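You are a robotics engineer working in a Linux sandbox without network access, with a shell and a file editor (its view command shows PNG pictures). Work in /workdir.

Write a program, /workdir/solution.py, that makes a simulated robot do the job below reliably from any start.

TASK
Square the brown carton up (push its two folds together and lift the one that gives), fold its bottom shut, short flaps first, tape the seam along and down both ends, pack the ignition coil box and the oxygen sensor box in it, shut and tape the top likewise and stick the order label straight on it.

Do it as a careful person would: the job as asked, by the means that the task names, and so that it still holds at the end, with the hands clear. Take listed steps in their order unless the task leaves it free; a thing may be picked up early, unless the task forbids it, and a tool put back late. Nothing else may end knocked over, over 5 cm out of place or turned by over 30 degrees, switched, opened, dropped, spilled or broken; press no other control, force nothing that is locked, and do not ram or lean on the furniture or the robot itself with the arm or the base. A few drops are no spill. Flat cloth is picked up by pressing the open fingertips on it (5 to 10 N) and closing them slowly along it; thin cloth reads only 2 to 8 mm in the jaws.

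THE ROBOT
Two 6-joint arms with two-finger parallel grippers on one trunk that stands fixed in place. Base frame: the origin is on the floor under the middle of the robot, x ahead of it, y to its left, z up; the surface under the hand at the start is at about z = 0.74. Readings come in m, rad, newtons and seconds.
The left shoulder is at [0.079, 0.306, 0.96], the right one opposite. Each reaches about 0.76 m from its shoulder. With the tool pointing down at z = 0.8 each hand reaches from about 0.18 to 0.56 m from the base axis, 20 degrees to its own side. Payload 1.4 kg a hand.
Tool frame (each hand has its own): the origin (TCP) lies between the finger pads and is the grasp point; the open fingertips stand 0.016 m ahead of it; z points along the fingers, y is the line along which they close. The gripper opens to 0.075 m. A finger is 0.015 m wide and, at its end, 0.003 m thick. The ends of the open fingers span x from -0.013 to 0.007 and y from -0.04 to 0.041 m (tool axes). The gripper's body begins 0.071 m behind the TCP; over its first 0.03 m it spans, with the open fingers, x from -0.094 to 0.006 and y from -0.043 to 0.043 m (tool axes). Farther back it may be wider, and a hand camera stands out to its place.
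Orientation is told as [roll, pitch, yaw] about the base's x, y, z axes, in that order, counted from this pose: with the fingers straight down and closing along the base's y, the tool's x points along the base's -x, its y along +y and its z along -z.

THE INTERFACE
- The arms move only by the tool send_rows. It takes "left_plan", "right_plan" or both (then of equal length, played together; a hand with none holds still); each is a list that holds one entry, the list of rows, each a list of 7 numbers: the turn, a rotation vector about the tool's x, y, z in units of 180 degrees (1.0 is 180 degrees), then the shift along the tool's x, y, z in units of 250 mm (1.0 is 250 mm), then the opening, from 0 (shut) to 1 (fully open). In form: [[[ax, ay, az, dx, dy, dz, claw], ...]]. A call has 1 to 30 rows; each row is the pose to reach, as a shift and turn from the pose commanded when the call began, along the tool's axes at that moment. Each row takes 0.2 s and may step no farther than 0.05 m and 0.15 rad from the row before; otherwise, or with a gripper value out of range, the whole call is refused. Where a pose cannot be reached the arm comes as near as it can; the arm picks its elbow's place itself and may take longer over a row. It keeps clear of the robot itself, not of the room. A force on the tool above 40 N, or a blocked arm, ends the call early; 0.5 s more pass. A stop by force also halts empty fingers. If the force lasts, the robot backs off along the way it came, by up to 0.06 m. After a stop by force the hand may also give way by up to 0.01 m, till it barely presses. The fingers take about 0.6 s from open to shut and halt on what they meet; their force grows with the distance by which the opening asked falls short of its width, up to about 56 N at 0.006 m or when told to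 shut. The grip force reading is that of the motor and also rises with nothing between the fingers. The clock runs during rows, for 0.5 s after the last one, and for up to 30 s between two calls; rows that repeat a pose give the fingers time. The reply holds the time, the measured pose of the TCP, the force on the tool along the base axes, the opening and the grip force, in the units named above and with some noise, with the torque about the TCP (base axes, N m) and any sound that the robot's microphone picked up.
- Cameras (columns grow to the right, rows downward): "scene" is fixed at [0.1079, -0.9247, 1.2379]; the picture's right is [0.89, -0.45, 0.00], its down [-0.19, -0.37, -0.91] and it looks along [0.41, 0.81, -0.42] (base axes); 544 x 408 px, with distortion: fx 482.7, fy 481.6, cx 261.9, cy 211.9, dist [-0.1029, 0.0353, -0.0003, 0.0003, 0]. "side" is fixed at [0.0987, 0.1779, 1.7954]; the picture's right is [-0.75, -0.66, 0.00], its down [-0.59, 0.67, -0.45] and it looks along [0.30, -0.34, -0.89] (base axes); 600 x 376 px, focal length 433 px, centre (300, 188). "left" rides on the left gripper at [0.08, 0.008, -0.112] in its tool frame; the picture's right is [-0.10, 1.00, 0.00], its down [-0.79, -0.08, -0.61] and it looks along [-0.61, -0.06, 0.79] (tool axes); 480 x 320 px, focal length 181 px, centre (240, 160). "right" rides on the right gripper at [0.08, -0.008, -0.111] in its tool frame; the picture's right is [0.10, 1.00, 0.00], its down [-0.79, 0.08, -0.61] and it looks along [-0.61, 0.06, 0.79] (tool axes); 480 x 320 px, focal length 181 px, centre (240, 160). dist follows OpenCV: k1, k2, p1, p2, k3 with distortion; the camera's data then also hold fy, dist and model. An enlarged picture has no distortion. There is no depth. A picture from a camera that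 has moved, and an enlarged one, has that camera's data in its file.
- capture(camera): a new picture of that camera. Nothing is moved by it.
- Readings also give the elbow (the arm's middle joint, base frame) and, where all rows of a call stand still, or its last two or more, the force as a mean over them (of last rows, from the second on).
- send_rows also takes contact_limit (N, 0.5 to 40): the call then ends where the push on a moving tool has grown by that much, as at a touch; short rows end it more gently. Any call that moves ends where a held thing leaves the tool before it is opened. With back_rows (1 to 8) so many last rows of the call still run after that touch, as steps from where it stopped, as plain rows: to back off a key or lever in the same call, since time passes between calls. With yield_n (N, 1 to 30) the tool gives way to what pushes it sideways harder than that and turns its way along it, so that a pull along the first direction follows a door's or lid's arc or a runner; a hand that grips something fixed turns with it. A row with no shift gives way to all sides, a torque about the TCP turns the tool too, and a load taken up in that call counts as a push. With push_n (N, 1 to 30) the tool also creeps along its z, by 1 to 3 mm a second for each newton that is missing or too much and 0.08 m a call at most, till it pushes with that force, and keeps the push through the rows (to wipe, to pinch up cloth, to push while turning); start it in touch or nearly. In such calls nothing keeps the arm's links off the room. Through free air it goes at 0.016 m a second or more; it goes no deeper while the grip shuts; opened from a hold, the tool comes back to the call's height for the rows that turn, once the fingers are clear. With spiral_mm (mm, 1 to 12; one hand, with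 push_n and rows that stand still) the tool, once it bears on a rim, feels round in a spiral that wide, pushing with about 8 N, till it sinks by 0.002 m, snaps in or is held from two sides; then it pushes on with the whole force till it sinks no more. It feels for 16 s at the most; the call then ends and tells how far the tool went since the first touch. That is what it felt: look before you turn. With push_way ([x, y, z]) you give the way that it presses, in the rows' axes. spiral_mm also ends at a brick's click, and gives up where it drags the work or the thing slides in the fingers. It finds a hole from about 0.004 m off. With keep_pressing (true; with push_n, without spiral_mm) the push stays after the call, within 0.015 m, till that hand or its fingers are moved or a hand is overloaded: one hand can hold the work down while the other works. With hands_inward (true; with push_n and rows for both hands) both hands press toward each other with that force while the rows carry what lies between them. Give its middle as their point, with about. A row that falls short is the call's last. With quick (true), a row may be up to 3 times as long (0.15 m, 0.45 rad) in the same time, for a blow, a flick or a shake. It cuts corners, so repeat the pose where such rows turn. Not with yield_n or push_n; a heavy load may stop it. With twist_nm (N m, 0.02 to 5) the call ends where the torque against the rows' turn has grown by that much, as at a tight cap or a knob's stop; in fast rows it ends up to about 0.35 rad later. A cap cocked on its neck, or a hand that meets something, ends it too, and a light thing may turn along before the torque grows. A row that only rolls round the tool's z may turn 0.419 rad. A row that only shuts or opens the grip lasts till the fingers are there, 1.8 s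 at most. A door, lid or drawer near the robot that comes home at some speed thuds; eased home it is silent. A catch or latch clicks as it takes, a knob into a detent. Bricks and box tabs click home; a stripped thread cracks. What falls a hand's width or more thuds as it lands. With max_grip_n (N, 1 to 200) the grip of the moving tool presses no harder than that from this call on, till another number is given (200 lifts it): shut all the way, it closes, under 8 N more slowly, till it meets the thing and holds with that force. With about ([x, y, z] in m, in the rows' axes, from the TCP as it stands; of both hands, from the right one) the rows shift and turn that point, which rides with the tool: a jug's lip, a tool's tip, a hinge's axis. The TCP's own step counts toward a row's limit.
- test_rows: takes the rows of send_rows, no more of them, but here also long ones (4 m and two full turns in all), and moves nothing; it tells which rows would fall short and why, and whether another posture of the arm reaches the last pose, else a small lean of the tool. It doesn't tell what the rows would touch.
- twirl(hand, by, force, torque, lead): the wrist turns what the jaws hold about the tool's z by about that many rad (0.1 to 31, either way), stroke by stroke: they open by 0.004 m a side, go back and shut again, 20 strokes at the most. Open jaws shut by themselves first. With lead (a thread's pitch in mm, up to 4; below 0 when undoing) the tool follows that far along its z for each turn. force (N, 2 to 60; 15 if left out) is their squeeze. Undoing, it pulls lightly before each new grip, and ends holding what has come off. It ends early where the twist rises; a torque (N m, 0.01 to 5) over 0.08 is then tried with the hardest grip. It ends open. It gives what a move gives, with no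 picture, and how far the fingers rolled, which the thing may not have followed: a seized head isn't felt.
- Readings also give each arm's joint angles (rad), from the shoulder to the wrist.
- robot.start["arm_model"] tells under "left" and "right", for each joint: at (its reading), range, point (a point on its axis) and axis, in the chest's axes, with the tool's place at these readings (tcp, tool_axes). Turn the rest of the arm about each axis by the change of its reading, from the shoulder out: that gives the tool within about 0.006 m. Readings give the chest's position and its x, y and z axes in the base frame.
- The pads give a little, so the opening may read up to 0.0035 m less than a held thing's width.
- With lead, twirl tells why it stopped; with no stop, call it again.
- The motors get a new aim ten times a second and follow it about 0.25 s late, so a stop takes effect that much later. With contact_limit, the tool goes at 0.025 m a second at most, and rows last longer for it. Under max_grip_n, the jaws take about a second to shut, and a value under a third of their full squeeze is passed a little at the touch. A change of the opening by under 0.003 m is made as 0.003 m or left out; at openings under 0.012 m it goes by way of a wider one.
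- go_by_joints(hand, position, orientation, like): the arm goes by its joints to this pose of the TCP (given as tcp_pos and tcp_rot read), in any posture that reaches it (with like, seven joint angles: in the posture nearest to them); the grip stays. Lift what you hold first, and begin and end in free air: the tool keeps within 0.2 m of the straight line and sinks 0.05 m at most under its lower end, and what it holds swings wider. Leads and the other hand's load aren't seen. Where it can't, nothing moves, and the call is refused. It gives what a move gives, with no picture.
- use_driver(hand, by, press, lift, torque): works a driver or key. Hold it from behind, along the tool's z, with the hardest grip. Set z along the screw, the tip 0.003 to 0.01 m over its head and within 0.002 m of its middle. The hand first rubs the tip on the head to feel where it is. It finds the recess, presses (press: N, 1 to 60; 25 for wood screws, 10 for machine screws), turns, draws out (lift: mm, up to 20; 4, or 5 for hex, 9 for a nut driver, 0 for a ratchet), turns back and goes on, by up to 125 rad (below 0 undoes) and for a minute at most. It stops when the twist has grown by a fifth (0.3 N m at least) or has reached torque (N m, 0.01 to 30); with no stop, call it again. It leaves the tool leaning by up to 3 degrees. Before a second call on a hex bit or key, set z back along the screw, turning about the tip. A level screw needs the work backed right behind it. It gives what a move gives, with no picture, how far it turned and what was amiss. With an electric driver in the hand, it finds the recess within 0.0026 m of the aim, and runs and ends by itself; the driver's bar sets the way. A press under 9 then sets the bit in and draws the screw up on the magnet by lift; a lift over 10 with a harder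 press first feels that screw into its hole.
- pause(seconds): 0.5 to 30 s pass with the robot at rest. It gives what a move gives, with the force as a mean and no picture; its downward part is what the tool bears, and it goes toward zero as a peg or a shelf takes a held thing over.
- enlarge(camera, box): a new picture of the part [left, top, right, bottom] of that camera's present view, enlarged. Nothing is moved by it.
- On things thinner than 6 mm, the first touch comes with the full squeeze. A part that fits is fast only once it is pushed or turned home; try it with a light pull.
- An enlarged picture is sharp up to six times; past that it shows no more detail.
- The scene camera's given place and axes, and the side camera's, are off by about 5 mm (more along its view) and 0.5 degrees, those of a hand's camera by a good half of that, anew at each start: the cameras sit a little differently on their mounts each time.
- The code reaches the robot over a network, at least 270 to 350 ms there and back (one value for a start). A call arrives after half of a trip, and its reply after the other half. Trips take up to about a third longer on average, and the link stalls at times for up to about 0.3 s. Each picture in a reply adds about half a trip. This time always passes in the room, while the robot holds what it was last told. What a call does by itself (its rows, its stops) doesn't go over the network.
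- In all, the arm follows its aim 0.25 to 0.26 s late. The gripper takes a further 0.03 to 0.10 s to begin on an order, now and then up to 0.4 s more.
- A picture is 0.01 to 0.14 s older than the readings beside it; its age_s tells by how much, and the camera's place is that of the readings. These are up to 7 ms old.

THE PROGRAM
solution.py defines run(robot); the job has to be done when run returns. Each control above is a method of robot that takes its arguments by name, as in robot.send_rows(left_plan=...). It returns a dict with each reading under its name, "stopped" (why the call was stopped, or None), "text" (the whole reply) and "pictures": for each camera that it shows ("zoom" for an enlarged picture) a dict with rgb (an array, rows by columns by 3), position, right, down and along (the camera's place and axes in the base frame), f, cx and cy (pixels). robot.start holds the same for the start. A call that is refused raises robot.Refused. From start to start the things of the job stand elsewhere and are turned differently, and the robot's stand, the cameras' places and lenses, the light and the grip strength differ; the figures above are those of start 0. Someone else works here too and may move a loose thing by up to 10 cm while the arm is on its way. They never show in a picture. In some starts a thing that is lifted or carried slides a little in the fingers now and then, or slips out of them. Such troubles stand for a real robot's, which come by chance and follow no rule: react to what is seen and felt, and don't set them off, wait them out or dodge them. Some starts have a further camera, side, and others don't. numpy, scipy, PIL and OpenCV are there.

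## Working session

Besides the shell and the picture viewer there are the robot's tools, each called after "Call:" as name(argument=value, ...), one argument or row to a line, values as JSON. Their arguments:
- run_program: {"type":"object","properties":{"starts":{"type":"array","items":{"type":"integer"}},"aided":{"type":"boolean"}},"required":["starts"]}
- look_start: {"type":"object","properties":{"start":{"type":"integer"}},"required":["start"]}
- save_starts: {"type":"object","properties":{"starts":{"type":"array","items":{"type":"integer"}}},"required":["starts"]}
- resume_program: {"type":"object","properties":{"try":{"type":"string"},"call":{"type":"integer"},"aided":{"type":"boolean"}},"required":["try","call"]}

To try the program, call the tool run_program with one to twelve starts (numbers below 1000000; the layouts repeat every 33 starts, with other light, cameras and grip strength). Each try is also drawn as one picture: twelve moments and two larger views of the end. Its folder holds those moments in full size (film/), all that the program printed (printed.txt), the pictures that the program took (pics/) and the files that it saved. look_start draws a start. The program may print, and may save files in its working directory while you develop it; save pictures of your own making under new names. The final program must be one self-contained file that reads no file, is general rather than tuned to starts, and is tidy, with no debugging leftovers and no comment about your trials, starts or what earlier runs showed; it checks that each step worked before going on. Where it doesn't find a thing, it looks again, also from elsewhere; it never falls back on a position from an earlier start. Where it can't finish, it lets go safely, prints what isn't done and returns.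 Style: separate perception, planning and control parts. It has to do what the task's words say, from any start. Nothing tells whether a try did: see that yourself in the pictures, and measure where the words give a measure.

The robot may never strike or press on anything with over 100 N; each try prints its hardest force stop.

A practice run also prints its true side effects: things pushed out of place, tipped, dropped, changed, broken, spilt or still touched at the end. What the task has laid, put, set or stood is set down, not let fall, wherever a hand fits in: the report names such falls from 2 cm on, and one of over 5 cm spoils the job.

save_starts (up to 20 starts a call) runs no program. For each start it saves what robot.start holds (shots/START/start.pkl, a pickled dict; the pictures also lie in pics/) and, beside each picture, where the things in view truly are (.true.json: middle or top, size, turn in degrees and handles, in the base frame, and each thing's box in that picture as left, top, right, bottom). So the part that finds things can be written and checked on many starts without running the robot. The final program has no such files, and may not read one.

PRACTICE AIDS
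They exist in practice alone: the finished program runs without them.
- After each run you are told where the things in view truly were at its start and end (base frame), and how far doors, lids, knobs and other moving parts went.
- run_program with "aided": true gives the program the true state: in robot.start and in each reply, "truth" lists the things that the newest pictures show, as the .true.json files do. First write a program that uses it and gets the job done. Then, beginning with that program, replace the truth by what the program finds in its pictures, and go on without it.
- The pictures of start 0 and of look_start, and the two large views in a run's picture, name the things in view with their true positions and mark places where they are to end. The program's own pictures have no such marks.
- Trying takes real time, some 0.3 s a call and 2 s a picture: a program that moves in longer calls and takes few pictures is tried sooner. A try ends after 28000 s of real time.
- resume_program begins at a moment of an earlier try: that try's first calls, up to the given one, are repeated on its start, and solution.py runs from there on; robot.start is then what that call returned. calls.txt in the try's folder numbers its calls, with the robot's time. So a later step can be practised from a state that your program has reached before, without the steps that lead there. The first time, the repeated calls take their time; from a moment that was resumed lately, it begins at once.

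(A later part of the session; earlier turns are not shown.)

```bash
cd /workdir && cat src/d_plan.py src/e_control.py
```

```text
FINGER_BALLS = 14


def hand_balls(width):
    """Balls (x, y, z, radius) in the tool frame that cover the gripper and its camera."""
    finger = [(0.002, 0.001, 0.011, 0.006), (-0.006, 0.003, -0.004, 0.011), (-0.01, 0.007, -0.025, 0.016),
              (-0.03, 0.006, -0.025, 0.012), (-0.01, 0.012, -0.052, 0.02), (-0.048, 0.01, -0.048, 0.015),
              (-0.083, 0.01, -0.06, 0.015)]
    balls = [(x, s * (y + width / 2), z, r) for x, y, z, r in finger for s in (1, -1)]
    balls += [(x, y, -0.076, 0.016) for x in (-0.008, -0.044, -0.08) for y in (-0.03, 0, 0.03)]
    balls += [(-0.044, 0, -0.11, 0.033), (-0.044, 0, -0.166, 0.04), (0.01, 0, -0.123, 0.012), (0.045, 0, -0.123, 0.012),
              (0.085, 0, -0.123, 0.024)]
    return np.array(balls)


def arm_balls(kin, Q, balls):
    """Centres (postures x balls x 3) and radii of the balls that cover an arm and what it carries."""
    (shoulder, elbow, wrist, centre), R, tcp = kin.chain(Q)
    across = np.cross(Z, (shoulder - kin.base) / kin.offset)
    motor = np.cross(across, (wrist - centre) / kin.link)
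    links = [elbow + (wrist - elbow) * s for s in (0, 0.25, 0.5, 0.75, 1)] + [(shoulder + elbow) / 2, centre + motor * 0.035, centre + motor * 0.072]
    centres = np.concatenate([np.stack(links, 1), np.einsum('nij,mj->nmi', R, balls[:, :3]) + tcp[:, None]], 1)
    return centres, np.r_[0.055, 0.04, 0.04, 0.04, 0.045, 0.045, 0.035, 0.036, balls[:, 3]]


def clearance(kin, Q, balls, blocks, other=None, floor=TABLE):
    """For each posture, the least gap to the table, the trunk, the upper arm, the blocks and the other arm's balls."""
    P, r = arm_balls(kin, np.atleast_2d(Q), balls)
    gaps = [P[..., 2] - floor] + [b.distance(P) for b in TRUNK + list(blocks)]
    for s in (0.25, 0.5, 0.75, 1):
        upper = P[:, :1] * (1 - s) + kin.base * s
        gaps.append(np.linalg.norm(P - upper, axis=2) - 0.045 + (np.arange(len(r)) < 6))
    if other is not None:
        gaps.append((cdist(P.reshape(-1, 3), other[0][0]) - other[1]).min(1).reshape(P.shape[:2]))
    return (np.min(gaps, 0) - r).min(1)


def arms_gap(*sweeps):
    """The least gap between two arms, each given as a hand and the aims that it passes."""
    (P, r), (Q, s) = (arm_balls(hand.kin, [hand.kin.ik(aim.T)[0] for aim in aims], hand.balls()) for hand, aims in sweeps)
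    return min((cdist(p, q) - r[:, None] - s).min() for p in P for q in Q)


def route(kin, q0, q1, room, margin=0.035):
    """A short, smooth way between two postures that keeps the margin where it can; room(Q) gives the gaps."""
    s = (0.5 + 0.5 * np.sin(np.linspace(-1.2, 1.2, 31)) / math.sin(1.2))[:, None]
    line = q0 + (q1 - q0) * s
    ends = room(line[[0, -1]])
    want = np.minimum(margin, np.minimum(ends[0] + 0.15 * s, ends[1] + 0.15 * (1 - s)))[:, 0]
    if np.all(room(line) >= want - 0.003):
        return line
    low, high = np.minimum(kin.range[:, 0] + 0.06, line.min(0)), np.maximum(kin.range[:, 1] - 0.06, line.max(0))
    low[2] = min(0.75, line[:, 2].min())
    bumps = np.sin(math.pi * s * (1, 2, 3)) / (1, 2, 3)
    rng, best = np.random.default_rng(0), np.zeros((3, 6))
    for spread in (0.4, 0.3, 0.2, 0.15, 0.1, 0.07, 0.05):
        bends = best + rng.normal(size=(70, 3, 6)) * spread * rng.uniform(0, 1.5, (70, 1, 1))
        bends[0] = best
        Q = np.clip(line + bumps @ bends, low, high)
        short = np.maximum(0, want - room(Q.reshape(-1, 6)).reshape(len(Q), -1))
        cost = np.linalg.norm(np.diff(Q, axis=1), axis=2).sum(1) + 20 * short.sum(1) + 150 * short.max(1)
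        best, way = bends[cost.argmin()], Q[cost.argmin()]
    return way


def paced(kin, way):
    """Postures along a way, a row apart, that slow down at both ends."""
    poses = [kin.fk(q) for q in way]
    rows = np.cumsum([0] + [max(np.divide(gap(A, B), (0.042, 0.125))) + 1e-6 for A, B in zip(poses, poses[1:])])
    steps = np.r_[0.5, np.ones(math.ceil(rows[-1] - 1)), 0.5]
    return np.column_stack([np.interp(np.cumsum(steps) / steps.sum() * rows[-1], rows, c) for c in way.T])


TIP, OPEN, NONE = vec(0.002, 0, 0.016), 0.075, np.zeros(3)


class Setback(Exception):
    """A step did not go as planned."""


class Aim:
    """A true pose of the tool, what it exerts there, its opening, and the share of its load that it bears."""

    def __init__(self, T, force=NONE, at=TIP, torque=NONE, width=None, bears=1.0):
        self.T, self.width, self.bears = T, width, bears
        self.wrench = np.r_[force, np.cross(T[:3, :3] @ at, force) + torque]

    def but(self, **changes):
        aim = Aim(self.T)
        vars(aim).update(vars(self), **changes)
        return aim

    def towards(self, goal, s):
        goal = goal.but(width=self.width) if goal.width is None else goal
        mixed = {name: getattr(self, name) * (1 - s) + getattr(goal, name) * s for name in ('wrench', 'width', 'bears')}
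        return self.but(T=blend(self.T, goal.T, s), **mixed)


def touch(F, axes, point, force=NONE, at=TIP, torque=NONE, **more):
    """The aim that puts a point of the tool at a place; the axes, the place and the forces are in the frame F."""
    return Aim(F @ pose(axes, point - axes @ at), F[:3, :3] @ force, at, F[:3, :3] @ torque, **more)


def reachable(hand, strokes, want=0.06, blocks=None, touching=FINGER_BALLS):
    """The first of these strokes that the hand can make with room to spare, else the one that comes nearest.

    With blocks given, all of the arm but the balls that may be touching has to stay clear of them.
    """
    tried = []
    for stroke in strokes:
        room = hand.margin(stroke) / want
        if blocks is not None and room > 0:
            gaps = clearance(hand.kin, [hand.kin.ik(aim.T)[0] for aim in stroke], hand_balls(0)[touching:], blocks)
            room = min(room, math.exp(gaps.min() / 0.015 - 1))
        tried.append((room, -len(tried), stroke))
        if room > 1:
            break
    return max(tried)[2]


def eased(hand, aim, at=TIP):
    """The aim, leaned away from the shoulder as far as is needed to reach it."""
    side, tried = np.cross(aim.T[:3, 3] - hand.kin.base, Z), []
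    for angle in range(0, 60, 2):
        R = rot(side, rad(angle)) @ aim.T[:3, :3]
        leaned = aim.but(T=pose(R, apply(aim.T, at) - R @ at))
        tried.append((hand.posture(leaned)[2][:4].min(), -angle, leaned))
        if tried[-1][0] > 0.065:
            break
    return max(tried)[2]


def above(hand, T, height, **more):
    return eased(hand, Aim(shifted(T, Z * height), **more))


VIEWS = (((0.2, 0.22), (0.5, 0.1), (0.2, -0.42), (0.5, -0.42)), ((0.25, 0.05), (0.55, -0.1), (0.25, -0.5), (0.6, -0.3)),
         ((0.38, 0.3), (0.6, 0.1), (0.3, -0.25), (0.55, -0.2)), ((0.3, 0.1), (0.45, 0.25), (0.36, -0.55), (0.55, -0.55)))


def viewpoint(hand, eye, target):
    """The aim with which the hand's camera looks at the target past the fingertips, from as near the eye as it can."""
    def view(place):
        axes = tool_axes(target - place, hand.kin.base - target - Z) @ rot(Y, rad(15))
        return [touch(np.eye(4), axes, place, at=vec(0.08, 0, -0.112), width=OPEN)]
    shifts = sorted(itertools.product((0, -0.04, 0.04, -0.08, 0.08), repeat=3), key=np.linalg.norm)
    return reachable(hand, (view(eye + shift) for shift in shifts), 0.1)[0]


def overlook(hand, thing):
    place = thing.frame[:3, 3]
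    return viewpoint(hand, place + (hand.kin.base - place) * (0.4, 0.4, 0) + 0.42 * Z, place)


def lookouts(hand, target):
    """An aim from which the hand's camera sees the target, and the same swung ever farther to the hand's own side."""
    eye, way = (vec(0.3, 0.22, 1.16), Z) if hand.side == 'left' else (vec(0.25, -0.48, 1.16), -Z)
    aim, shoulder = viewpoint(hand, eye, target), hand.kin.base
    return [aim.but(T=pose(R, shoulder - R @ shoulder) @ aim.T) for R in (rot(way, turn) for turn in np.arange(0, 1.1, 0.15))]


def backed_off(T):
    return shifted(T, -0.045 * T[:3, 2])


def can_grasp(hand, T, blocks, room=0.006):
    q, margin = hand.kin.ik(T)
    standing = [block for block in blocks if block.T[2, 3] > TABLE + 0.01]
    return (margin > 0.05 and clearance(hand.kin, q, hand_balls(OPEN), standing, floor=TABLE + 0.006 - room)[0] > room
            and hand.margin([Aim(T, 3 * Z), Aim(shifted(T, 0.015 * Z), 3 * Z)]) > 0.03 and hand.margin([above(hand, backed_off(T), 0.04)]) > 0)


def lies_on_table(thing, T, edge):
    return apply(inv(edge) @ T, thing.parts[0].corners)[:, 0].min() > 0.025


def free_places(thing, places, blocks, edge):
    """Those of the places (x, y, yaw) where the thing lies well on the table, and is lowered clear of the blocks."""
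    for place in places:
        T = flat_pose(*place)
        P = apply(T, [thing.balls[:, :3], thing.balls[:, :3] + 0.05 * Z])
        if lies_on_table(thing, T, edge) and all((block.distance(P) - thing.balls[:, 3]).min() > 0.02 for block in blocks):
            yield T


LEANS = -10, 10, -25, -40, -52


def plan_carry(thing, hands, places, blocks):
    """A hand, a grasp and one of the places, such that the hand can take the thing there; else None."""
    places = list(itertools.islice(places, 400))
    for lean, hand, turned in itertools.product(LEANS, hands, (True, False)):
        grasp = thing.grasp(thing.handle, lean, turned)
        if grasp is not None and can_grasp(hand, thing.frame @ grasp, blocks):
            for place in places:
                if can_grasp(hand, place @ grasp, blocks, 0.015):
                    return hand, grasp, place


def plan_drag(thing, hands, blocks, edge):
    """A hand, a grasp and a shift that draw the thing nearer by one end, or else away from the trunk; else None."""
    def drags():
        for lean, hand, end in itertools.product(LEANS, hands, thing.ends):
            shift = thing.frame[:3, 0] * math.copysign(0.07, end[0])
            if unit(hand.kin.base - apply(thing.frame, end)) @ shift > 0.035:
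                yield hand, grasp_at(vec(end[0] * 0.85, *thing.handle[1:]), lean, end[0] < 0), shift
        for tilt, lean, hand, turned in itertools.product((-18, 18, -28, 28), LEANS[:2], hands, (True, False)):
            if thing.state[0] < 0.3:
                yield hand, nudged(grasp_at(thing.handle, lean, turned), np.r_[NONE, X * rad(tilt)]), X * 0.04
    for hand, grasp, shift in drags():
        if lies_on_table(thing, shifted(thing.frame, shift), edge) and all(can_grasp(hand, shifted(thing.frame @ grasp, d), blocks) for d in (0, shift)):
            return hand, grasp, shift


class Hand:
    """One arm: its readings, its last order, and the order that an aim calls for."""
    STIFFNESS = vec(80, 80, 80, 10, 10, 10)
    FRICTION = np.radians((0.16, 0.48, 0.4, 0.34, 0.32, 0.2))

    def __init__(self, side, start, calibration):
        self.side, self.calibration = side, calibration
        self.kin = Kinematics(start['arm_model'][side], vec(*start['chest position']))
        self.load, self.grasp, self.idle = None, None, True
        self.trim, self.lag = np.zeros(6), np.zeros(6)
        self.read(start)
        self.ordered = self.wanted = self.q
        self.aim = Aim(self.pose, width=self.width)

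    def read(self, reply):
        self.q = self.kin.ik(pose(from_rpy(reply[self.side + '_tcp_rot']), reply[self.side + '_tcp_pos']))[0]
        self.width = reply[self.side + '_gripper_width']

    @property
    def torque(self):
        """What bends the joints: the arm's weight, and whatever holds the motors back from their order."""
        return self.kin.weight(self.q) - self.STIFFNESS * (self.ordered - self.trim - self.lag - self.q)

    @property
    def pose(self):
        true = self.q + self.calibration.joint_errors(self.side, self.torque)
        return shifted(self.kin.fk(true), self.calibration.base_error(self.side))

    def point(self, at=TIP):
        return apply(self.pose, at)

    def balls(self):
        balls = hand_balls(max(self.width, self.aim.width))
        return np.vstack([balls, moved_balls(inv(self.grasp), self.load.balls)]) if self.load else balls

    def posture(self, aim):
        """The readings that go with an aim, the order that brings them about, and its distances from the limits."""
        T = shifted(aim.T, -self.calibration.base_error(self.side))
        q = self.kin.ik(T)[0]
        wrench = aim.wrench
        if self.load:
            wrench = wrench + Aim(aim.T, Z * self.load.weight * aim.bears, apply(inv(self.grasp), self.load.middle)).wrench
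        effort = wrench @ self.kin.jacobian(q)
        reading = q - self.calibration.joint_errors(self.side, self.kin.weight(q) - effort)
        order = reading + effort / self.STIFFNESS + self.trim
        return reading, order, np.minimum(self.kin.margins(order), self.kin.margins(q) + 0.1) - 10 * gap(self.kin.fk(q), T)[0]

    def margin(self, aims):
        return min(self.posture(aim)[2].min() for aim in aims)


class Rig:
    """Turns aims into rows."""

    def __init__(self, robot, calibration):
        self.robot = robot
        self.hands = self.left, self.right = [Hand(side, robot.start, calibration) for side in ('left', 'right')]

    def read(self, reply):
        for hand in self.hands:
            hand.read(reply)
        return reply

    def other(self, hand):
        return self.left if hand is self.right else self.right

    def pause(self, seconds):
        self.read(self.robot.pause(seconds=seconds))

    def relax(self, hand):
        """Orders the arm to where it is, so that its order is known."""
        T = hand.kin.fk(hand.q)
        hand.ordered = hand.wanted = hand.q
        hand.lag = np.zeros(6)
        hand.aim = Aim(hand.pose, width=hand.aim.width, bears=0)
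        with contextlib.suppress(self.robot.Refused):
            self.read(self.robot.go_by_joints(hand=hand.side, position=T[:3, 3].tolist(), orientation=to_rpy(T[:3, :3]).tolist(),
                                              like=np.insert(hand.q, 2, 0).tolist()))

    def send(self, orders, **options):
        """orders: for each hand, up to 30 rows of six joint angles and the opening."""
        plans = {}
        for hand, rows in orders.items():
            steps = [inv(hand.kin.fk(hand.ordered)) @ hand.kin.fk(row[:6]) for row in rows]
            plans[hand.side + '_plan'] = [[np.r_[rotvec(D[:3, :3]) / math.pi, D[:3, 3] / 0.25, np.clip(row[6] / OPEN, 0, 1)].tolist()
                                           for D, row in zip(steps, rows)]]
        try:
            reply = self.read(self.robot.send_rows(**plans, **options))
        except self.robot.Refused as refusal:
            reply = {'stopped': str(refusal)}
        for hand, rows in orders.items():
            hand.ordered, hand.aim.width = rows[-1, :6], rows[-1, 6]
        if reply['stopped'] or 'approached as far as' in reply['text']:
            short = not all(near(hand.kin.fk(hand.q), hand.kin.fk(hand.ordered), 0.03, 10) for hand in orders)
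            for hand in orders:
                self.relax(hand)
            if reply['stopped'] or short:
                raise Setback(reply['stopped'] or 'an arm fell short of its aim')

    def play(self, plans, **options):
        """plans: for each hand, equally many aims; rows are put in between where the steps are too long."""
        orders, sizes = {}, []
        for hand, aims in plans.items():
            rows, hand.idle = [np.r_[hand.ordered, hand.aim.width]], False
            for aim in aims:
                wanted, order, margins = hand.posture(aim)
                if margins.min() < -0.2:
                    raise Setback('a pose is out of the %s hand\'s reach' % hand.side)
                hand.lag, hand.wanted = np.clip(hand.lag + 2 * (wanted - hand.wanted), -hand.FRICTION, hand.FRICTION), wanted
                rows.append(np.r_[np.clip(order + hand.lag, *(hand.kin.range + (0.01, -0.01)).T), aim.width])
            poses = [hand.kin.fk(row[:6]) for row in rows]
            sizes.append([max(np.divide(gap(A, B), (0.047, 0.14))) for A, B in zip(poses, poses[1:])])
            orders[hand] = np.array(rows)
        ticks = np.r_[0, np.cumsum(np.floor(np.max(sizes, 0)) + 1)]
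        for part in np.array_split(np.arange(ticks[-1]) + 1, math.ceil(ticks[-1] / 30)):
            self.send({hand: np.column_stack([np.interp(part, ticks, c) for c in rows.T]) for hand, rows in orders.items()}, **options)
        for hand, aims in plans.items():
            hand.aim = aims[-1]

    def move(self, goals, step=0.008, rest=0, **options):
        """goals: for each hand, equally many aims that the hands pass together, at about step metres a row."""
        plans = {hand: [hand.aim] for hand in goals}
        for aims in zip(*goals.values()):
            count = 1
            for hand, aim in zip(goals, aims):
                last = plans[hand][-1]
                shift, turn = gap(*(hand.kin.fk(hand.posture(a)[1]) for a in (last, aim)))
                count = max(count, round(shift / step), round(turn / (0.05 + 2.5 * step)))
            for hand, aim in zip(goals, aims):
                plans[hand] += [plans[hand][-1].towards(aim, (k + 1) / count) for k in range(count)]
        self.play({hand: plan[1:] + plan[-1:] * rest for hand, plan in plans.items()}, **options)

    def grip(self, hand, width, squeeze=200):
        aim = hand.aim.towards(hand.aim, 1)
        aim.width = width
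        self.play({hand: [aim] * (4 if squeeze == 200 else 8)}, max_grip_n=squeeze)

    def travel(self, hand, goal, blocks):
        """Goes round the blocks and the other arm to a goal in free air, and notes there how the arm sags."""
        if goal.width is not None and not hand.load:
            hand.aim.width = goal.width
        goal = goal.but(width=hand.aim.width)
        other = self.other(hand)
        kin, balls, still = hand.kin, hand.balls(), arm_balls(other.kin, other.kin.ik(other.pose)[0][None], other.balls())
        way = route(kin, kin.ik(hand.aim.T)[0], kin.ik(goal.T)[0], lambda Q: clearance(kin, Q, balls, blocks, still))
        aims = [Aim(kin.fk(q), width=hand.aim.width) for q in paced(kin, way)]
        self.play({hand: aims + [goal] * 2})
        hand.trim = np.clip(hand.trim + np.clip(hand.wanted - hand.q, -0.02, 0.02), -0.04, 0.04)
```

```bash
cd /workdir && sed -n 1,330p src/f_job.py
```

```text
class Job:
    """The steps of the job; each looks first, acts, and checks what came of it."""

    def __init__(self, robot):
        calibration = Calibration()
        self.rig = Rig(robot, calibration)
        self.eyes = Eyes(robot, self.rig.hands, calibration)
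        self.left, self.right = self.rig.hands
        self.carton, self.gun, self.feeder, self.leaflet = Carton(), Gun(), Feeder(), Leaflet()
        self.items = [Item('ignition coil box', (0.15, 0.052, 0.045), 'blue', 2.5), Item('oxygen sensor box', (0.11, 0.045, 0.04), 'green', 1.2)]
        self.label = None
        self.on_table, self.patience = [], 24
        self.edge, self.flat_spot, self.spot = None, None, vec(0.42, -0.14)

    def steps(self):
        def closing(end):
            return [('fold the right %s flap' % end, self.fold_short, RIGHT), ('fold the left %s flap' % end, self.fold_short, LEFT),
                    ('fold the front %s flap' % end, self.fold_long, FRONT), ('fold the back %s flap' % end, self.fold_long, BACK),
                    ('tape the ' + end, self.tape)]
        return [('find the things', self.survey), ('lay the gun ready', self.park_gun), ('make room', self.make_room),
                ('draw the carton near', self.slide_carton), ('square the carton up', self.square_up),
                ('stand it on end', self.stand_up, Carton.BOTTOM_UP), *closing('bottom'),
                ('lay the carton down', self.lay_down), ('stand it upright', self.stand_up, Carton.UPRIGHT),
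                ('pack the first box', self.pack), ('pack the second box', self.pack),
                *closing('top'), ('lay the label on', self.lay_label), ('press the label down', self.press_label),
                ('put the gun back', self.return_gun)]

    def blocks(self, *without):
        return [block for thing in self.on_table if thing not in (*without, self.left.load, self.right.load) for block in thing.blocks()]

    def go(self, hand, *aims, step=0.008, within=1.0, **options):
        self.make_way(hand, aims)
        self.rig.move({hand: aims}, step, **options)
        if gap(hand.pose, hand.aim.T)[0] > within:
            raise Setback('something holds the %s hand back' % hand.side)

    def travel(self, hand, aim):
        self.make_way(hand, [aim])
        self.rig.travel(hand, aim, self.blocks())

    def make_way(self, hand, aims):
        other = self.rig.other(hand)
        if other.idle and arms_gap((hand, aims), (other, [other.aim])) < 0.05:
            self.watch(other, aims)

    def watch(self, hand, other_aims=()):
        """Takes the hand out of the other's way, to where its camera sees the carton."""
        other = self.rig.other(hand)
        for aim in lookouts(hand, vec(*self.spot, TABLE + 0.1)):
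            if arms_gap((hand, [aim]), (other, [other.aim, *other_aims])) > 0.08:
                break
        if max(gap(aim.T, hand.aim.T)) > 0.05:
            self.rig.travel(hand, aim, self.blocks())
        hand.idle = True

    def see(self, thing, *spread):
        pictures = self.eyes.pictures(thing, self.blocks(thing) if thing in self.on_table else [])
        if not self.eyes.locate(thing, thing.spread(*spread), pictures):
            raise Setback('the %s is not to be seen' % thing.name)
        return pictures

    def confirm(self, thing, *spread):
        """A last look at a thing for which a hand stands ready."""
        before = thing.frame
        self.see(thing, *spread)
        if not near(before, thing.frame, 0.03, 14):
            raise Setback('the %s has moved' % thing.name)

    def line_up(self, hand, stroke, thing, *spread):
        """Goes to where stroke() begins, and plans it anew after a last look at the thing."""
        self.travel(hand, stroke()[0])
        self.confirm(thing, *spread)
        aims = stroke()
        if not near(aims[0].T, hand.aim.T, 0.06, 25):
            self.travel(hand, aims[0])
        return aims

    def check_grasp(self, hand, thing, *spread):
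        """Sees the hand's load beside the thing, and notes how it now sits in the jaws."""
        held, before = Held(hand), hand.grasp
        pictures = [self.eyes.picture(camera, self.blocks(thing)) for camera in self.eyes.first]
        if not self.eyes.match([thing, held], [thing.spread(*spread)], pictures):
            raise Setback('the %s is not to be seen beside the %s' % (held.name, thing.name))
        hand.grasp = held.seat
        if not near(before, hand.grasp, 0.012, 8):
            raise Setback('the %s has slid in the jaws' % held.name)

    def look_round(self, things):
        """Looks over the table from ever more sides until these things are found."""
        def found(thing):
            if thing is self.carton and thing.former:
                return self.eyes.settle_stance(thing, pictures)
            return thing in self.on_table and self.eyes.follow(thing, thing.spread(0.01, 0.08, *thing.play), pictures) or self.eyes.find(thing, pictures)
        pictures = []
        for count, views in enumerate(VIEWS):
            for hand, eye, target in zip(self.rig.hands, views[::2], views[1::2]):
                self.rig.travel(hand, viewpoint(hand, vec(*eye, 1.18), vec(*target, TABLE)), self.blocks() + [Block(np.eye(4), (0, -1, 0), (1, 1, 0.85))])
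                hand.idle = True
            pictures = pictures[-4:] + [self.eyes.picture(camera) for camera in self.eyes.first]
            things = [thing for thing in things if not (count and found(thing))]
            if not things:
                return pictures
        raise Setback('the %s is not to be seen' % things[0].name)

    def let_go(self, hand):
        """Sets the hand's load down where it lay, or draws the hand back from what it touches."""
        if hand.load and hand.width > hand.load.width / 2 > hand.aim.width:
            self.go(hand, above(hand, hand.pose, max(0.05, min(0.15, 0.98 - hand.point()[2]))))
            self.put(hand, hand.load.frame)
        elif hand.point()[2] < 1.02 and not hand.idle:
            hand.load = None
            self.go(hand, Aim(hand.pose))
            self.rig.grip(hand, min(OPEN, hand.width + 0.02))
            self.go(hand, above(hand, shifted(hand.aim.T, -0.06 * hand.aim.T[:3, 2]), 0.015))
        hand.load = None

    def recover(self):
        """Both hands let go and withdraw, and everything is looked for anew."""
        for _ in range(3):
            for action, hand in itertools.product((self.let_go, self.watch), self.rig.hands):
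                with contextlib.suppress(Setback):
                    action(hand)
            if all(hand.idle and not hand.load for hand in self.rig.hands):
                with contextlib.suppress(Setback):
                    self.look_round([thing for thing in self.on_table if not (thing is self.feeder and self.label)])
                return True
        return False

    def attempt(self, name, step, *arguments):
        for _ in range(7):
            try:
                step(*arguments)
                return True
            except Setback as setback:
                print('Trying to %s: %s' % (name, setback))
            self.patience -= 1
            if not self.recover() or self.patience < 0:
                break
        return False

    def survey(self):
        things = [self.carton, *self.items, self.feeder, self.gun, self.leaflet]
        for hand in self.rig.hands:
            self.rig.relax(hand)
        pictures = self.look_round(things)
        self.eyes.match(things, [thing.spread(0.005, 0.03) for thing in things], pictures)
        self.on_table, self.edge = things, table_edge(pictures, things)
        self.choose_spot()

    def choose_spot(self):
        """Where the carton is worked on: well on the table, and with room for the left hand beside the feeder."""
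        def room(place):
            q = self.left.kin.ik(Squaring(place).left(0, out=0.015).T)[0]
            return min(0.01, clearance(self.left.kin, q, hand_balls(0), self.feeder.blocks(), floor=0)[0])
        depth = np.clip(0.1 - apply(inv(self.edge), (0, -0.15, TABLE))[0], 0.415, 0.445)
        self.spot = vec(depth, -0.14 - (depth - 0.415))
        self.flat_spot = max((flat_pose(min(depth, 0.43) - back, y, 0) for back in (0, 0.015) for y in (-0.2, -0.21, -0.22, -0.23)), key=room)

    def seize(self, hand, thing, grasp):
        """Grips the thing where it is seen to lie from just above."""
        self.travel(hand, above(hand, thing.frame @ grasp, 0.09, width=OPEN))
        self.confirm(thing, 0.008, 0.06)
        T = thing.frame @ grasp
        self.go(hand, above(hand, T, 0.045), Aim(T, bears=0), step=0.015, within=0.016)
        self.rig.grip(hand, 0, thing.squeeze)
        if not 0.75 < hand.width / thing.width < 1.2:
            raise Setback('the %s is not in the jaws' % thing.name)
        thing.note_home()
        return T

    def take(self, hand, thing, grasp):
        T = self.seize(hand, thing, grasp)
        hand.load, hand.grasp = thing, grasp
        self.go(hand, above(hand, T, 0.008), above(hand, T, 0.03), step=0.012)

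    def release(self, hand, width):
        self.rig.grip(hand, width)
        hand.load = None

    def put(self, hand, place):
        T, thing = place @ hand.grasp, hand.load
        self.travel(hand, above(hand, T, 0.03))
        self.go(hand, above(hand, T, 0.004), above(hand, T, -0.002, bears=0), within=0.025)
        thing.put(place)
        self.leave(hand, T)

    def leave(self, hand, T):
        self.release(hand, OPEN)
        self.go(hand, above(hand, backed_off(T), 0), above(hand, backed_off(T), 0.04), step=0.02)

    def carry(self, thing, hands, places):
        """Takes the thing to one of the places(); where no hand can, it is first drawn nearer."""
        for _ in range(4):
            plan = plan_carry(thing, hands, places(), self.blocks(thing))
            if plan:
                hand, grasp, place = plan
                self.watch(self.rig.other(hand))
                self.take(hand, thing, grasp)
                self.put(hand, place)
                return self.confirm(thing, 0.008, 0.06)
            self.draw_near(thing, hands)
        raise Setback('no hand can carry the %s' % thing.name)

    def draw_near(self, thing, hands):
        """Drags the thing by its near end; else a box is hooked with the shut fingers, and the gun is led by a fingertip on its roll."""
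        def stroke():
            if thing is self.gun:
                roll = vec(*Gun.ROLL[:2], thing.corners()[1][:, 2].max() + 0.003 - TABLE)
                return dragging(hand, thing.frame, shifted(thing.frame, ((0.44, -0.53, 0) - apply(thing.frame, roll)) * (1, 1, 0)), roll, 9, 5)
            return reachable(hand, (hooking(hand, thing, end, camera) for end in thing.ends for camera in (1, -1)), 0.04, self.blocks(thing), 0)
        hands = sorted(hands, key=lambda hand: np.linalg.norm(thing.frame[:3, 3] - hand.kin.base))
        hand, grasp, shift = plan_drag(thing, hands, self.blocks(thing), self.edge) or (hands[0], None, None)
        self.watch(self.rig.other(hand))
        if grasp is not None:
            self.go(hand, Aim(shifted(self.seize(hand, thing, grasp), shift)))
            thing.put(shifted(thing.frame, shift))
            self.leave(hand, hand.aim.T)
        elif thing is self.gun or lies_on_table(thing, shifted(thing.frame, -0.06 * X), self.edge):
            aims = self.line_up(hand, stroke, thing, 0.008, 0.06)
            thing.note_home()
            self.go(hand, *aims, step=0.01)
            thing.put(shifted(thing.frame, (aims[-1].T[:3, 3] - aims[1].T[:3, 3]) * (1 if thing is self.gun else 0.5)))
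        self.travel(hand, overlook(hand, thing))
        self.see(thing, 0.015, 0.15)

    def gun_grasp(self):
        return grasp_at(Gun.HANDLE, 15)

    def gun_ready(self, place, room):
        T = place @ self.gun_grasp()
        return self.right.margin([Aim(shifted(T, Z * 0.04), 5 * Z)]) > room and can_grasp(self.right, T, self.blocks(self.gun))

    def gun_places(self):
        """Places out of the carton's way, where the gun can be gripped with the camera toward its nose."""
        places = [np.r_[(x, y) - (rot(Z, rad(yaw)) @ Gun.ROLL)[:2], rad(yaw)]
                  for x in np.arange(0.42, 0.53, 0.02) for y in np.arange(-0.69, -0.58, 0.02) for yaw in (25, 35, 45)]
        places.sort(key=lambda p: np.linalg.norm((p - self.gun.state[:3]) * (1, 1, 0.1)))
        return (T for T in free_places(self.gun, places, self.blocks(self.gun), self.edge) if self.gun_ready(T, 0.15))

    def park_gun(self):
        self.carry(self.gun, [self.right], self.gun_places)

    def right_gun(self):
        """Rolls a fallen gun from upside down onto its edge, and from there so far that it settles on its plate."""
        def places(yaws=(60, -120)):
            spots = itertools.product((0.46, 0.42, 0.5), (-0.56, -0.6, -0.52), np.radians(yaws))
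            return free_places(gun, spots, self.blocks(gun), self.edge)

        def rolled_places():
            turn = gun.rolled((gun.FLAT, (rad(-30), 0), gun.ON_NOSE)[gun.quarter_turns]) @ inv(gun.rolled(gun.state[3:]))
            return (place @ turn for place in places(range(0, -360, -15)))
        gun, hands = self.gun, [self.right]
        for _ in range(5):
            if not gun.quarter_turns:
                return
            self.carry(gun, hands, rolled_places if plan_carry(gun, hands, rolled_places(), self.blocks(gun)) else places)
        raise Setback('the tape gun does not lie on its plate')

    def return_gun(self):
        home = self.gun.home[:3]
        inward = unit(self.right.kin.base[:2] - home[:2])
        places = [flat_pose(*home + (*inward * shift, rad(turn))) for shift, turn in ((0, 0), (0.015, 0), (0.015, -10), (0.025, -17), (0.035, -21))]
        self.right_gun()
        if not near(self.gun.frame, places[0], 0.03, 14):
            self.carry(self.gun, [self.right], lambda: places)
        self.watch(self.right)

    def work_place(self, stance):
        return flat_pose(self.spot[0], -0.215, rad(12)) if stance == Carton.UPRIGHT else flat_pose(*self.spot, rad(20))

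    def places_near(self, item, blocks):
        places = np.array(list(itertools.product(np.arange(0.26, 0.65, 0.02), np.arange(-0.44, 0.4, 0.02), np.radians(range(-180, 180, 15)))))
        change = np.c_[places[:, :2] - item.state[:2], 0.05 * wrap(places[:, 2] - item.state[2])]
        return free_places(item, places[np.argsort(np.linalg.norm(change, axis=1))], self.blocks(item) + blocks, self.edge)

    def make_room(self):
        """Moves the items out of the way of the carton and of the hand at its left fold."""
        zones = [Block(self.flat_spot, (-0.15, -0.3, 0), (0.15, 0.2, 0.1)), Block(self.flat_spot, (-0.1, 0, 0), (0.1, 0.27, 0.1))]
        for item in sorted(self.items, key=lambda item: -item.state[1]):
            if min(zone.distance(apply(item.frame, item.balls[:, :3])).min() for zone in zones) < 0.03:
                self.carry(item, self.rig.hands, lambda: self.places_near(item, zones))

    def slide_carton(self):
        goal = self.flat_spot
        for _ in range(4):
            if near(self.carton.frame, goal, 0.02, 6):
                return
            own_side = np.clip(0.18 * self.carton.state[2], -0.09, 0.09)
            strokes = {hand: reachable(hand, (dragging(hand, self.carton.frame, goal, (x, y, 2 * BOARD))
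                                              for x in (own_side * np.sign(y), 0, -0.09, 0.09)), 0.03)
                       for hand, y in zip(self.rig.hands, (0.135, -0.115))}
            for hand, stroke in strokes.items():
                self.travel(hand, stroke[0])
            self.rig.move(strokes, 0.01)
            self.carton.put(goal)
            self.see(self.carton, 0.015, 0.1)
        raise Setback('the carton does not follow the fingers')

    def square_up(self):
        left, right, carton = self.left, self.right, self.carton
        if carton.opening > 65:
            return
        angle, down = (2, 3) if carton.opening < 8 else (carton.opening, 0)
        if down:
            self.slide_carton()
        stroke = Squaring(carton.frame)
        self.travel(left, eased(left, stroke.left(0, out=0.015, up=0.09)))
        self.travel(right, eased(right, stroke.right(angle, 0, 0, out=0.015, up=0.09)))
        self.confirm(carton, 0.006, 0.03)
        stroke = Squaring(carton.frame)
        self.rig.move({left: [stroke.left(0, out=0.015, up=0.012), stroke.left(0, out=0.015), stroke.left(2), stroke.left(7)],
                       right: [stroke.right(angle, 0, 0, out=0.015, up=0.012), stroke.right(angle, 0, -down / 2, out=0.015),
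                               stroke.right(angle, 2, -down / 2), stroke.right(angle, 7, -down)]}, max_grip_n=15)
        stroke.feel(left, right, angle)
        self.rig.move({hand: [eased(hand, aim) for aim in aims] for hand, aims in zip(self.rig.hands, stroke.opening(angle))})
        self.go(left, stroke.left(0, 24, 0.025, 0.03), stroke.left(0, 24, 0.05, 0.09), stroke.left(0, 24, 0.14, 0.14), step=0.025)
        carton.state[3] = rad(82)
        self.watch(left)
        self.go(right, *stroke.overbending())
        self.watch(right)
        self.see(carton, 0.012, 0.08, 0.2)
        if carton.opening < 65:
            raise Setback('the carton has not opened')

    def slide_tube(self):
        """Slides the lying tube between two fingertips to where its flap can be taken."""
        carton, goal = self.carton, flat_pose(self.spot[0] + 0.012, self.flat_spot[1, 3], rad(3))
        for _ in range(3):
```

```bash
cd /workdir && sed -n 330,600p src/f_job.py
```

```text
        for _ in range(3):
            if near(carton.frame, shifted(goal, 0.015 * Y), 0.045, 14):
                return
            for hand in self.rig.hands:
                self.travel(hand, sliding(hand, carton.frame, goal)[0])
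            self.confirm(carton, 0.008, 0.06, 0.04)
            self.rig.move({hand: sliding(hand, carton.frame, goal) for hand in self.rig.hands})
            carton.put(goal)
            self.see(carton, 0.015, 0.1, 0.1)
        raise Setback('the carton does not follow the fingers')

    def stand_up(self, stance):
        """Stands the lying carton on its far end."""
        def stroke():
            start = carton.frame
            crease = apply(inv(start), carton.crease(BACK)[:3, 3])
            vault = vaulting(start, crease, shifted(end, (0.015, -0.015, 0)), HEIGHT + (BOARD if stance == carton.UPRIGHT else FLAP))
            return onto_upper_flap(start, crease) + [eased(right, aim, 0.05 * Z) for aim in vault]
        right, carton, end = self.right, self.carton, self.work_place(stance)
        if carton.stance == stance:
            return
        self.square_up()
        self.slide_tube()
        self.watch(self.left)
        self.make_way(right, stroke())
        aims = self.line_up(right, stroke, carton, 0.008, 0.06, 0.04)
        self.go(right, *aims[1:4], step=0.02, within=0.02)
        self.go(right, aims[4], step=0.004, max_grip_n=200)
        self.grip_board(right)
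        carton.expect(stance, end)
        self.go(right, *aims[5:], step=0.01)
        self.rig.grip(right, 0.035)
        self.go(right, above(right, right.aim.T, 0.06), step=0.015)
        self.see(carton, 0.015, 0.12, 0.2, (0.05, 0.05, 0.1, 0.05))
        carton.former = None

    def grip_board(self, hand):
        self.rig.grip(hand, 0)
        if not 0.001 < hand.width < 0.007:
            raise Setback('the flap is not in the jaws')

    def see_flap(self, side):
        self.see(self.carton, 0.01, 0.08, 0.06, 0.04 + Carton.LOOSE * np.eye(4)[side])
        return self.carton.flaps[side]

    def fold_short(self, side):
        """Holds the flap bent well past flat, so that it springs back little."""
        right, carton = self.right, self.carton
        depth = 0.035 if carton.stance == carton.BOTTOM_UP else 0.031

        def stroke():
            return reachable(right, (ramping(right, carton.crease(side), depth, swivel) for swivel in (0, 6, -6, 12, -12, 18, -18)),
                             blocks=carton.part_blocks()[4:8:2])
        self.lead_carton(self.work_place(carton.stance))
        self.watch(self.left)
        aims = self.line_up(right, stroke, carton, 0.006, 0.04, 0.03, [0.04] * 4)
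        self.go(right, *aims[:-4], rest=2)
        for _ in range(2):
            short = right.point()[2] - carton.crease(side)[2, 3] + depth
            if short > 0.005:
                self.go(right, right.aim.but(T=shifted(right.aim.T, -Z * 0.004)), step=0.002)
        self.rig.pause(25)
        self.go(right, *aims[-4:], step=0.012)
        carton.state[3], carton.state[4 + side] = rad(88), rad(77)
        if self.see_flap(side) < 52:
            raise Setback('the flap has sprung back')

    def take_flap(self, strokes):
        """The left jaws take a long flap; strokes(pitch) gives the choices. Gives what remains of the stroke."""
        def stroke():
            return reachable(self.left, (s for pitch in range(5, 33, 3) for s in strokes(pitch)), 0.05, self.blocks(self.carton))
        aims = self.line_up(self.left, stroke, self.carton, 0.006, 0.04, 0.03, [0.04] * 4)
        self.go(self.left, *aims[:2], step=0.015, within=0.015)
        self.grip_board(self.left)
        return aims[2:]

    def leave_flap(self, aims):
        self.go(self.left, *aims[:-1])
        self.rig.grip(self.left, 0.022)
        self.go(self.left, aims[-1], step=0.015)

    def lead_carton(self, place, shift=0.04, turn=12):
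        """Leads the carton to the place by a long flap, unless it is about there."""
        carton = self.carton
        for _ in range(3):
            if near(carton.frame, place, shift, turn):
                return
            self.watch(self.right)
            self.leave_flap(self.take_flap(lambda pitch: [leading(carton.crease(side), carton.flaps[side], pitch, place @ inv(carton.frame))
                                                          for side in (BACK, FRONT)]))
            carton.put(place)
            self.see(carton, 0.01, 0.08, 0.06, [0.05] * 4)
        raise Setback('the carton does not follow the hand')

    def fold_long(self, side):
        """While the first long flap passes over the short ones, the right hand holds them down."""
        left, right, carton = self.left, self.right, self.carton
        self.lead_carton(self.work_place(carton.stance))
        if side == FRONT:
            self.travel(right, bridging(carton.top, 0.1))
        aims = self.take_flap(lambda pitch: [rolling_over(carton.crease(side), carton.flaps[side], pitch)])
        if side == FRONT:
            self.go(right, bridging(carton.top, 0.025), bridging(carton.top, -0.002, 2))
            self.go(left, *aims[:2], within=0.015)
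            self.go(right, bridging(carton.top, 0.11), step=0.015)
            self.watch(right)
        self.go(left, *aims[1:4], within=0.015)
        self.go(left, *aims[4:-2])
        self.rig.pause(10)
        self.leave_flap(aims[-2:])
        carton.state[[3, 4 + RIGHT, 4 + LEFT, 4 + side]] = np.radians((89, 87, 87, 44))
        if self.see_flap(side) < 35:
            raise Setback('the flap has sprung back')

    def tape(self):
        left, right, carton = self.left, self.right, self.carton
        ajar = carton.flaps[BACK] < 65
        self.right_gun()
        if not self.gun_ready(self.gun.frame, 0.03):
            self.park_gun()
        if ajar:
            self.lead_carton(flat_pose(self.spot[0], -0.105, rad(52)), 0.018, 4)
        self.travel(left, eased(left, straddling(carton.top, 0.1)))
        self.take(right, self.gun, self.gun_grasp())
        self.travel(right, Taping(carton.top, right.grasp).onto_first_end()[0])
        self.check_grasp(right, carton, 0.006, 0.04, 0.01, [0.05] * 4)
        top, gun = carton.top, Taping(carton.top, right.grasp)
        self.go(left, *shutting(top, ajar), within=0.02)
        carton.state[3:] = math.pi / 2
        self.go(right, *gun.onto_first_end())
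        gun.feel(right, Y)
        self.go(right, *gun.onto_top())
        gun.feel(right, Z)
        self.go(right, *gun.to_middle(), within=0.025)
        self.go(left, *stepping_aside(top), step=0.015)
        self.go(right, *gun.to_corner())
        gun.feel(right, Z)
        self.go(right, *gun.round_corner(), within=0.02)
        self.go(left, steadying(top, 0.002, 18, 2))
        self.go(right, *gun.onto_second_end())
        gun.feel(right, Y)
        self.go(right, *gun.cutting())
        self.go(left, steadying(top, 0.002, 18))
        self.go(right, *gun.leaving(), step=0.012)
        self.go(left, steadying(top, 0.002), steadying(top, 0.05), eased(left, steadying(top @ pose(np.eye(3), (0.03, 0.12, 0)), 0.06)), step=0.015)
        self.put(right, next(self.gun_places(), self.gun.frame))
        self.check_tape()
        carton.taped = True

    def check_tape(self):
        top = self.carton.top
        self.watch(self.left)
        self.travel(self.right, viewpoint(self.right, apply(top, (-0.2, -0.28, 0.07)), apply(top, (-0.03, -0.2, -0.15))))
        contrast = tape_contrast(self.carton, self.see(self.carton, 0.01, 0.06))
        if (contrast < 0.12).any():
            raise Setback('a stretch of the seam is bare')

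    def turn_carton(self):
        carton = self.carton
        if carton.state[2] < rad(22):
            return
        for hand in self.rig.hands:
            self.travel(hand, turning(hand, carton.top, 0.03, 0.08))
        self.confirm(carton, 0.01, 0.06)
        tops = [carton.top @ pose(rot(Z, turn), 0) for turn in np.linspace(0, rad(14) - carton.state[2], 7)]
        self.rig.move({hand: [turning(hand, tops[0], 0.025), *[turning(hand, top, push=1) for top in tops],
                              turning(hand, tops[-1], 0.03), turning(hand, tops[-1], 0.06, 0.05)] for hand in self.rig.hands})
        carton.put(tops[-1])

    def lay_down(self):
        """Lifts the carton between two fingertips, about which it swings onto its side."""
        def pinch(F, *rows, step=0.008):
            self.rig.move({hand: [pinching(hand, F, *row) for row in rows] for hand in self.rig.hands}, step)
        carton = self.carton
        if carton.stance != carton.BOTTOM_UP:
            return
        self.turn_carton()
        for hand in self.rig.hands:
            self.travel(hand, pinching(hand, carton.frame, -0.045, 0.16, 0.05))
        self.confirm(carton, 0.012, 0.1)
        start, end = carton.frame, flat_pose(self.spot[0], -0.125, rad(6))
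        pinch(start, (-0.045, 0.12, 0.02), step=0.015)
        carton.expect(carton.ON_SIDE, end @ pose(np.eye(3), -Y * WIDTH / 2))
        pinch(start, (-0.045, 0.12, 0, 2), (-0.045, 0.12, 0, 8), (-0.02, 0.145, 0, 8), (0, 0.165, 0, 8), (0.02, 0.176, 0, 8), step=0.006)
        pinch(end, (0, 0.176, 0, 8), (0, 0.122, 0, 8), (0, 0.122), (0, 0.122, 0.025))
        pinch(end, (0, 0.2, 0.07), step=0.02)
        self.see(carton, 0.015, 0.1)
        carton.former = None

    def pack(self):
        right, carton = self.right, self.carton
        items = [item for item in self.items if item in self.on_table]
        item = min(items, key=lambda i: np.linalg.norm(i.frame[:3, 3] - right.kin.base))
        grasps = [grasp_at(item.handle, Item.LEAN, turned) for turned in (False, True)]

        def ways(place, spare=0.0):
            return [g for g in grasps if right.kin.ik(shifted(place @ g, Z * 0.02))[1] > spare and can_grasp(right, place @ g, self.blocks(item))]

        def stroke():
            ends = sorted((1, -1), key=lambda end: -end * right.aim.T[:3, 0] @ carton.frame[:3, 1])
            return reachable(right, (packing(right, item, carton.frame, len(items) == 2, end) for end in ends), blocks=carton.part_blocks())
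        if not ways(item.frame, 0.1):
            self.carry(item, self.rig.hands, lambda: (T for T in self.places_near(item, []) if ways(T, 0.2)))
        self.watch(self.left)
        self.take(right, item, max(ways(item.frame), key=lambda g: right.kin.ik(item.frame @ g)[1]))
        down = self.line_up(right, stroke, carton, 0.006, 0.04, 0, [0.04] * 4)
        self.go(right, *down[:3], within=0.02)
        self.go(right, *down[3:], rest=2, within=0.025)
        self.release(right, item.width + 0.009)
        self.on_table.remove(item)
        self.go(right, *down[-2::-1], step=0.012)
        if area_inside(item, carton, self.see(carton, 0.008, 0.06, 0, [0.04] * 4)) < 0.3:
            self.on_table.append(item)
            raise Setback('the %s is not in the carton' % item.name)

    def label_place(self):
        return self.carton.top @ pose(rot(Z, -math.pi / 2), (-0.038, 0, BOARD / 2))

    def take_label(self):
        """Gives the way in which the left jaws hold it."""
        left, feeder = self.left, self.feeder

        def source():
            return shifted(feeder.frame, Z * Feeder.HEIGHT)
        strokes = (lifting_label(source(), grasp) + laying_label(self.label_place(), grasp) for grasp in label_grasps())
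        grasp = inv(source()) @ reachable(left, strokes, blocks=self.blocks())[2].T
        aims = self.line_up(left, lambda: lifting_label(source(), grasp), feeder, 0.006, 0.04)
        self.go(left, *aims[:3], within=0.012)
        self.rig.grip(left, 0)
        self.go(left, *aims[3:], step=0.012)
        return grasp

    def lay_label(self):
        """The left hand lays the label on till it lies straight, and lets go once the right hand has pressed its far end down."""
        left, right = self.left, self.right
        self.watch(right)
        if self.label and self.eyes.follow(self.label, self.label.spread(0.02, 0.2), self.eyes.pictures(self.label, [])):
            return
        grasp, label = self.take_label(), Label()
        self.label, place = label, self.label_place()
        self.travel(left, laying_label(place, grasp)[0])
        for tries_left in (2, 1, 0):
            self.go(left, *laying_label(place, grasp)[1:3], step=0.006)
            self.travel(right, dabbing(right, self.label_place(), 0.085, 0.05))
            label.put(self.label_place())
            label.rise = rad(8)
            self.see(label, 0.01, 0.1)
            if near(label.frame, self.label_place(), 0.01, 2.5) or not tries_left:
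                break
            self.go(left, *laying_label(place, grasp)[1::-1])
            place = self.label_place() @ inv(label.frame) @ place
        self.go(right, *[dabbing(right, label.frame, 0.035, *row) for row in ((0.025, 0), (0.002, 0), (0.002, 10))])
        self.go(left, *laying_label(place, grasp)[3:], step=0.006)
        self.watch(left)

    def press_label(self):
        right, label = self.right, self.label
        label.rise = 0
        if right.idle:
            self.travel(right, dabbing(right, label.frame, 0.04, 0.05))
        self.go(right, *[dabbing(right, label.frame, along, *row) for along in (0.04, 0.02, 0, -0.02, -0.04)
                         for row in ((0.015, 0), (0.002, 0), (0.002, 9), (0.002, 0), (0.015, 0))], dabbing(right, label.frame, 0.06, 0.08))
        self.see(label, 0.008, 0.05)
```

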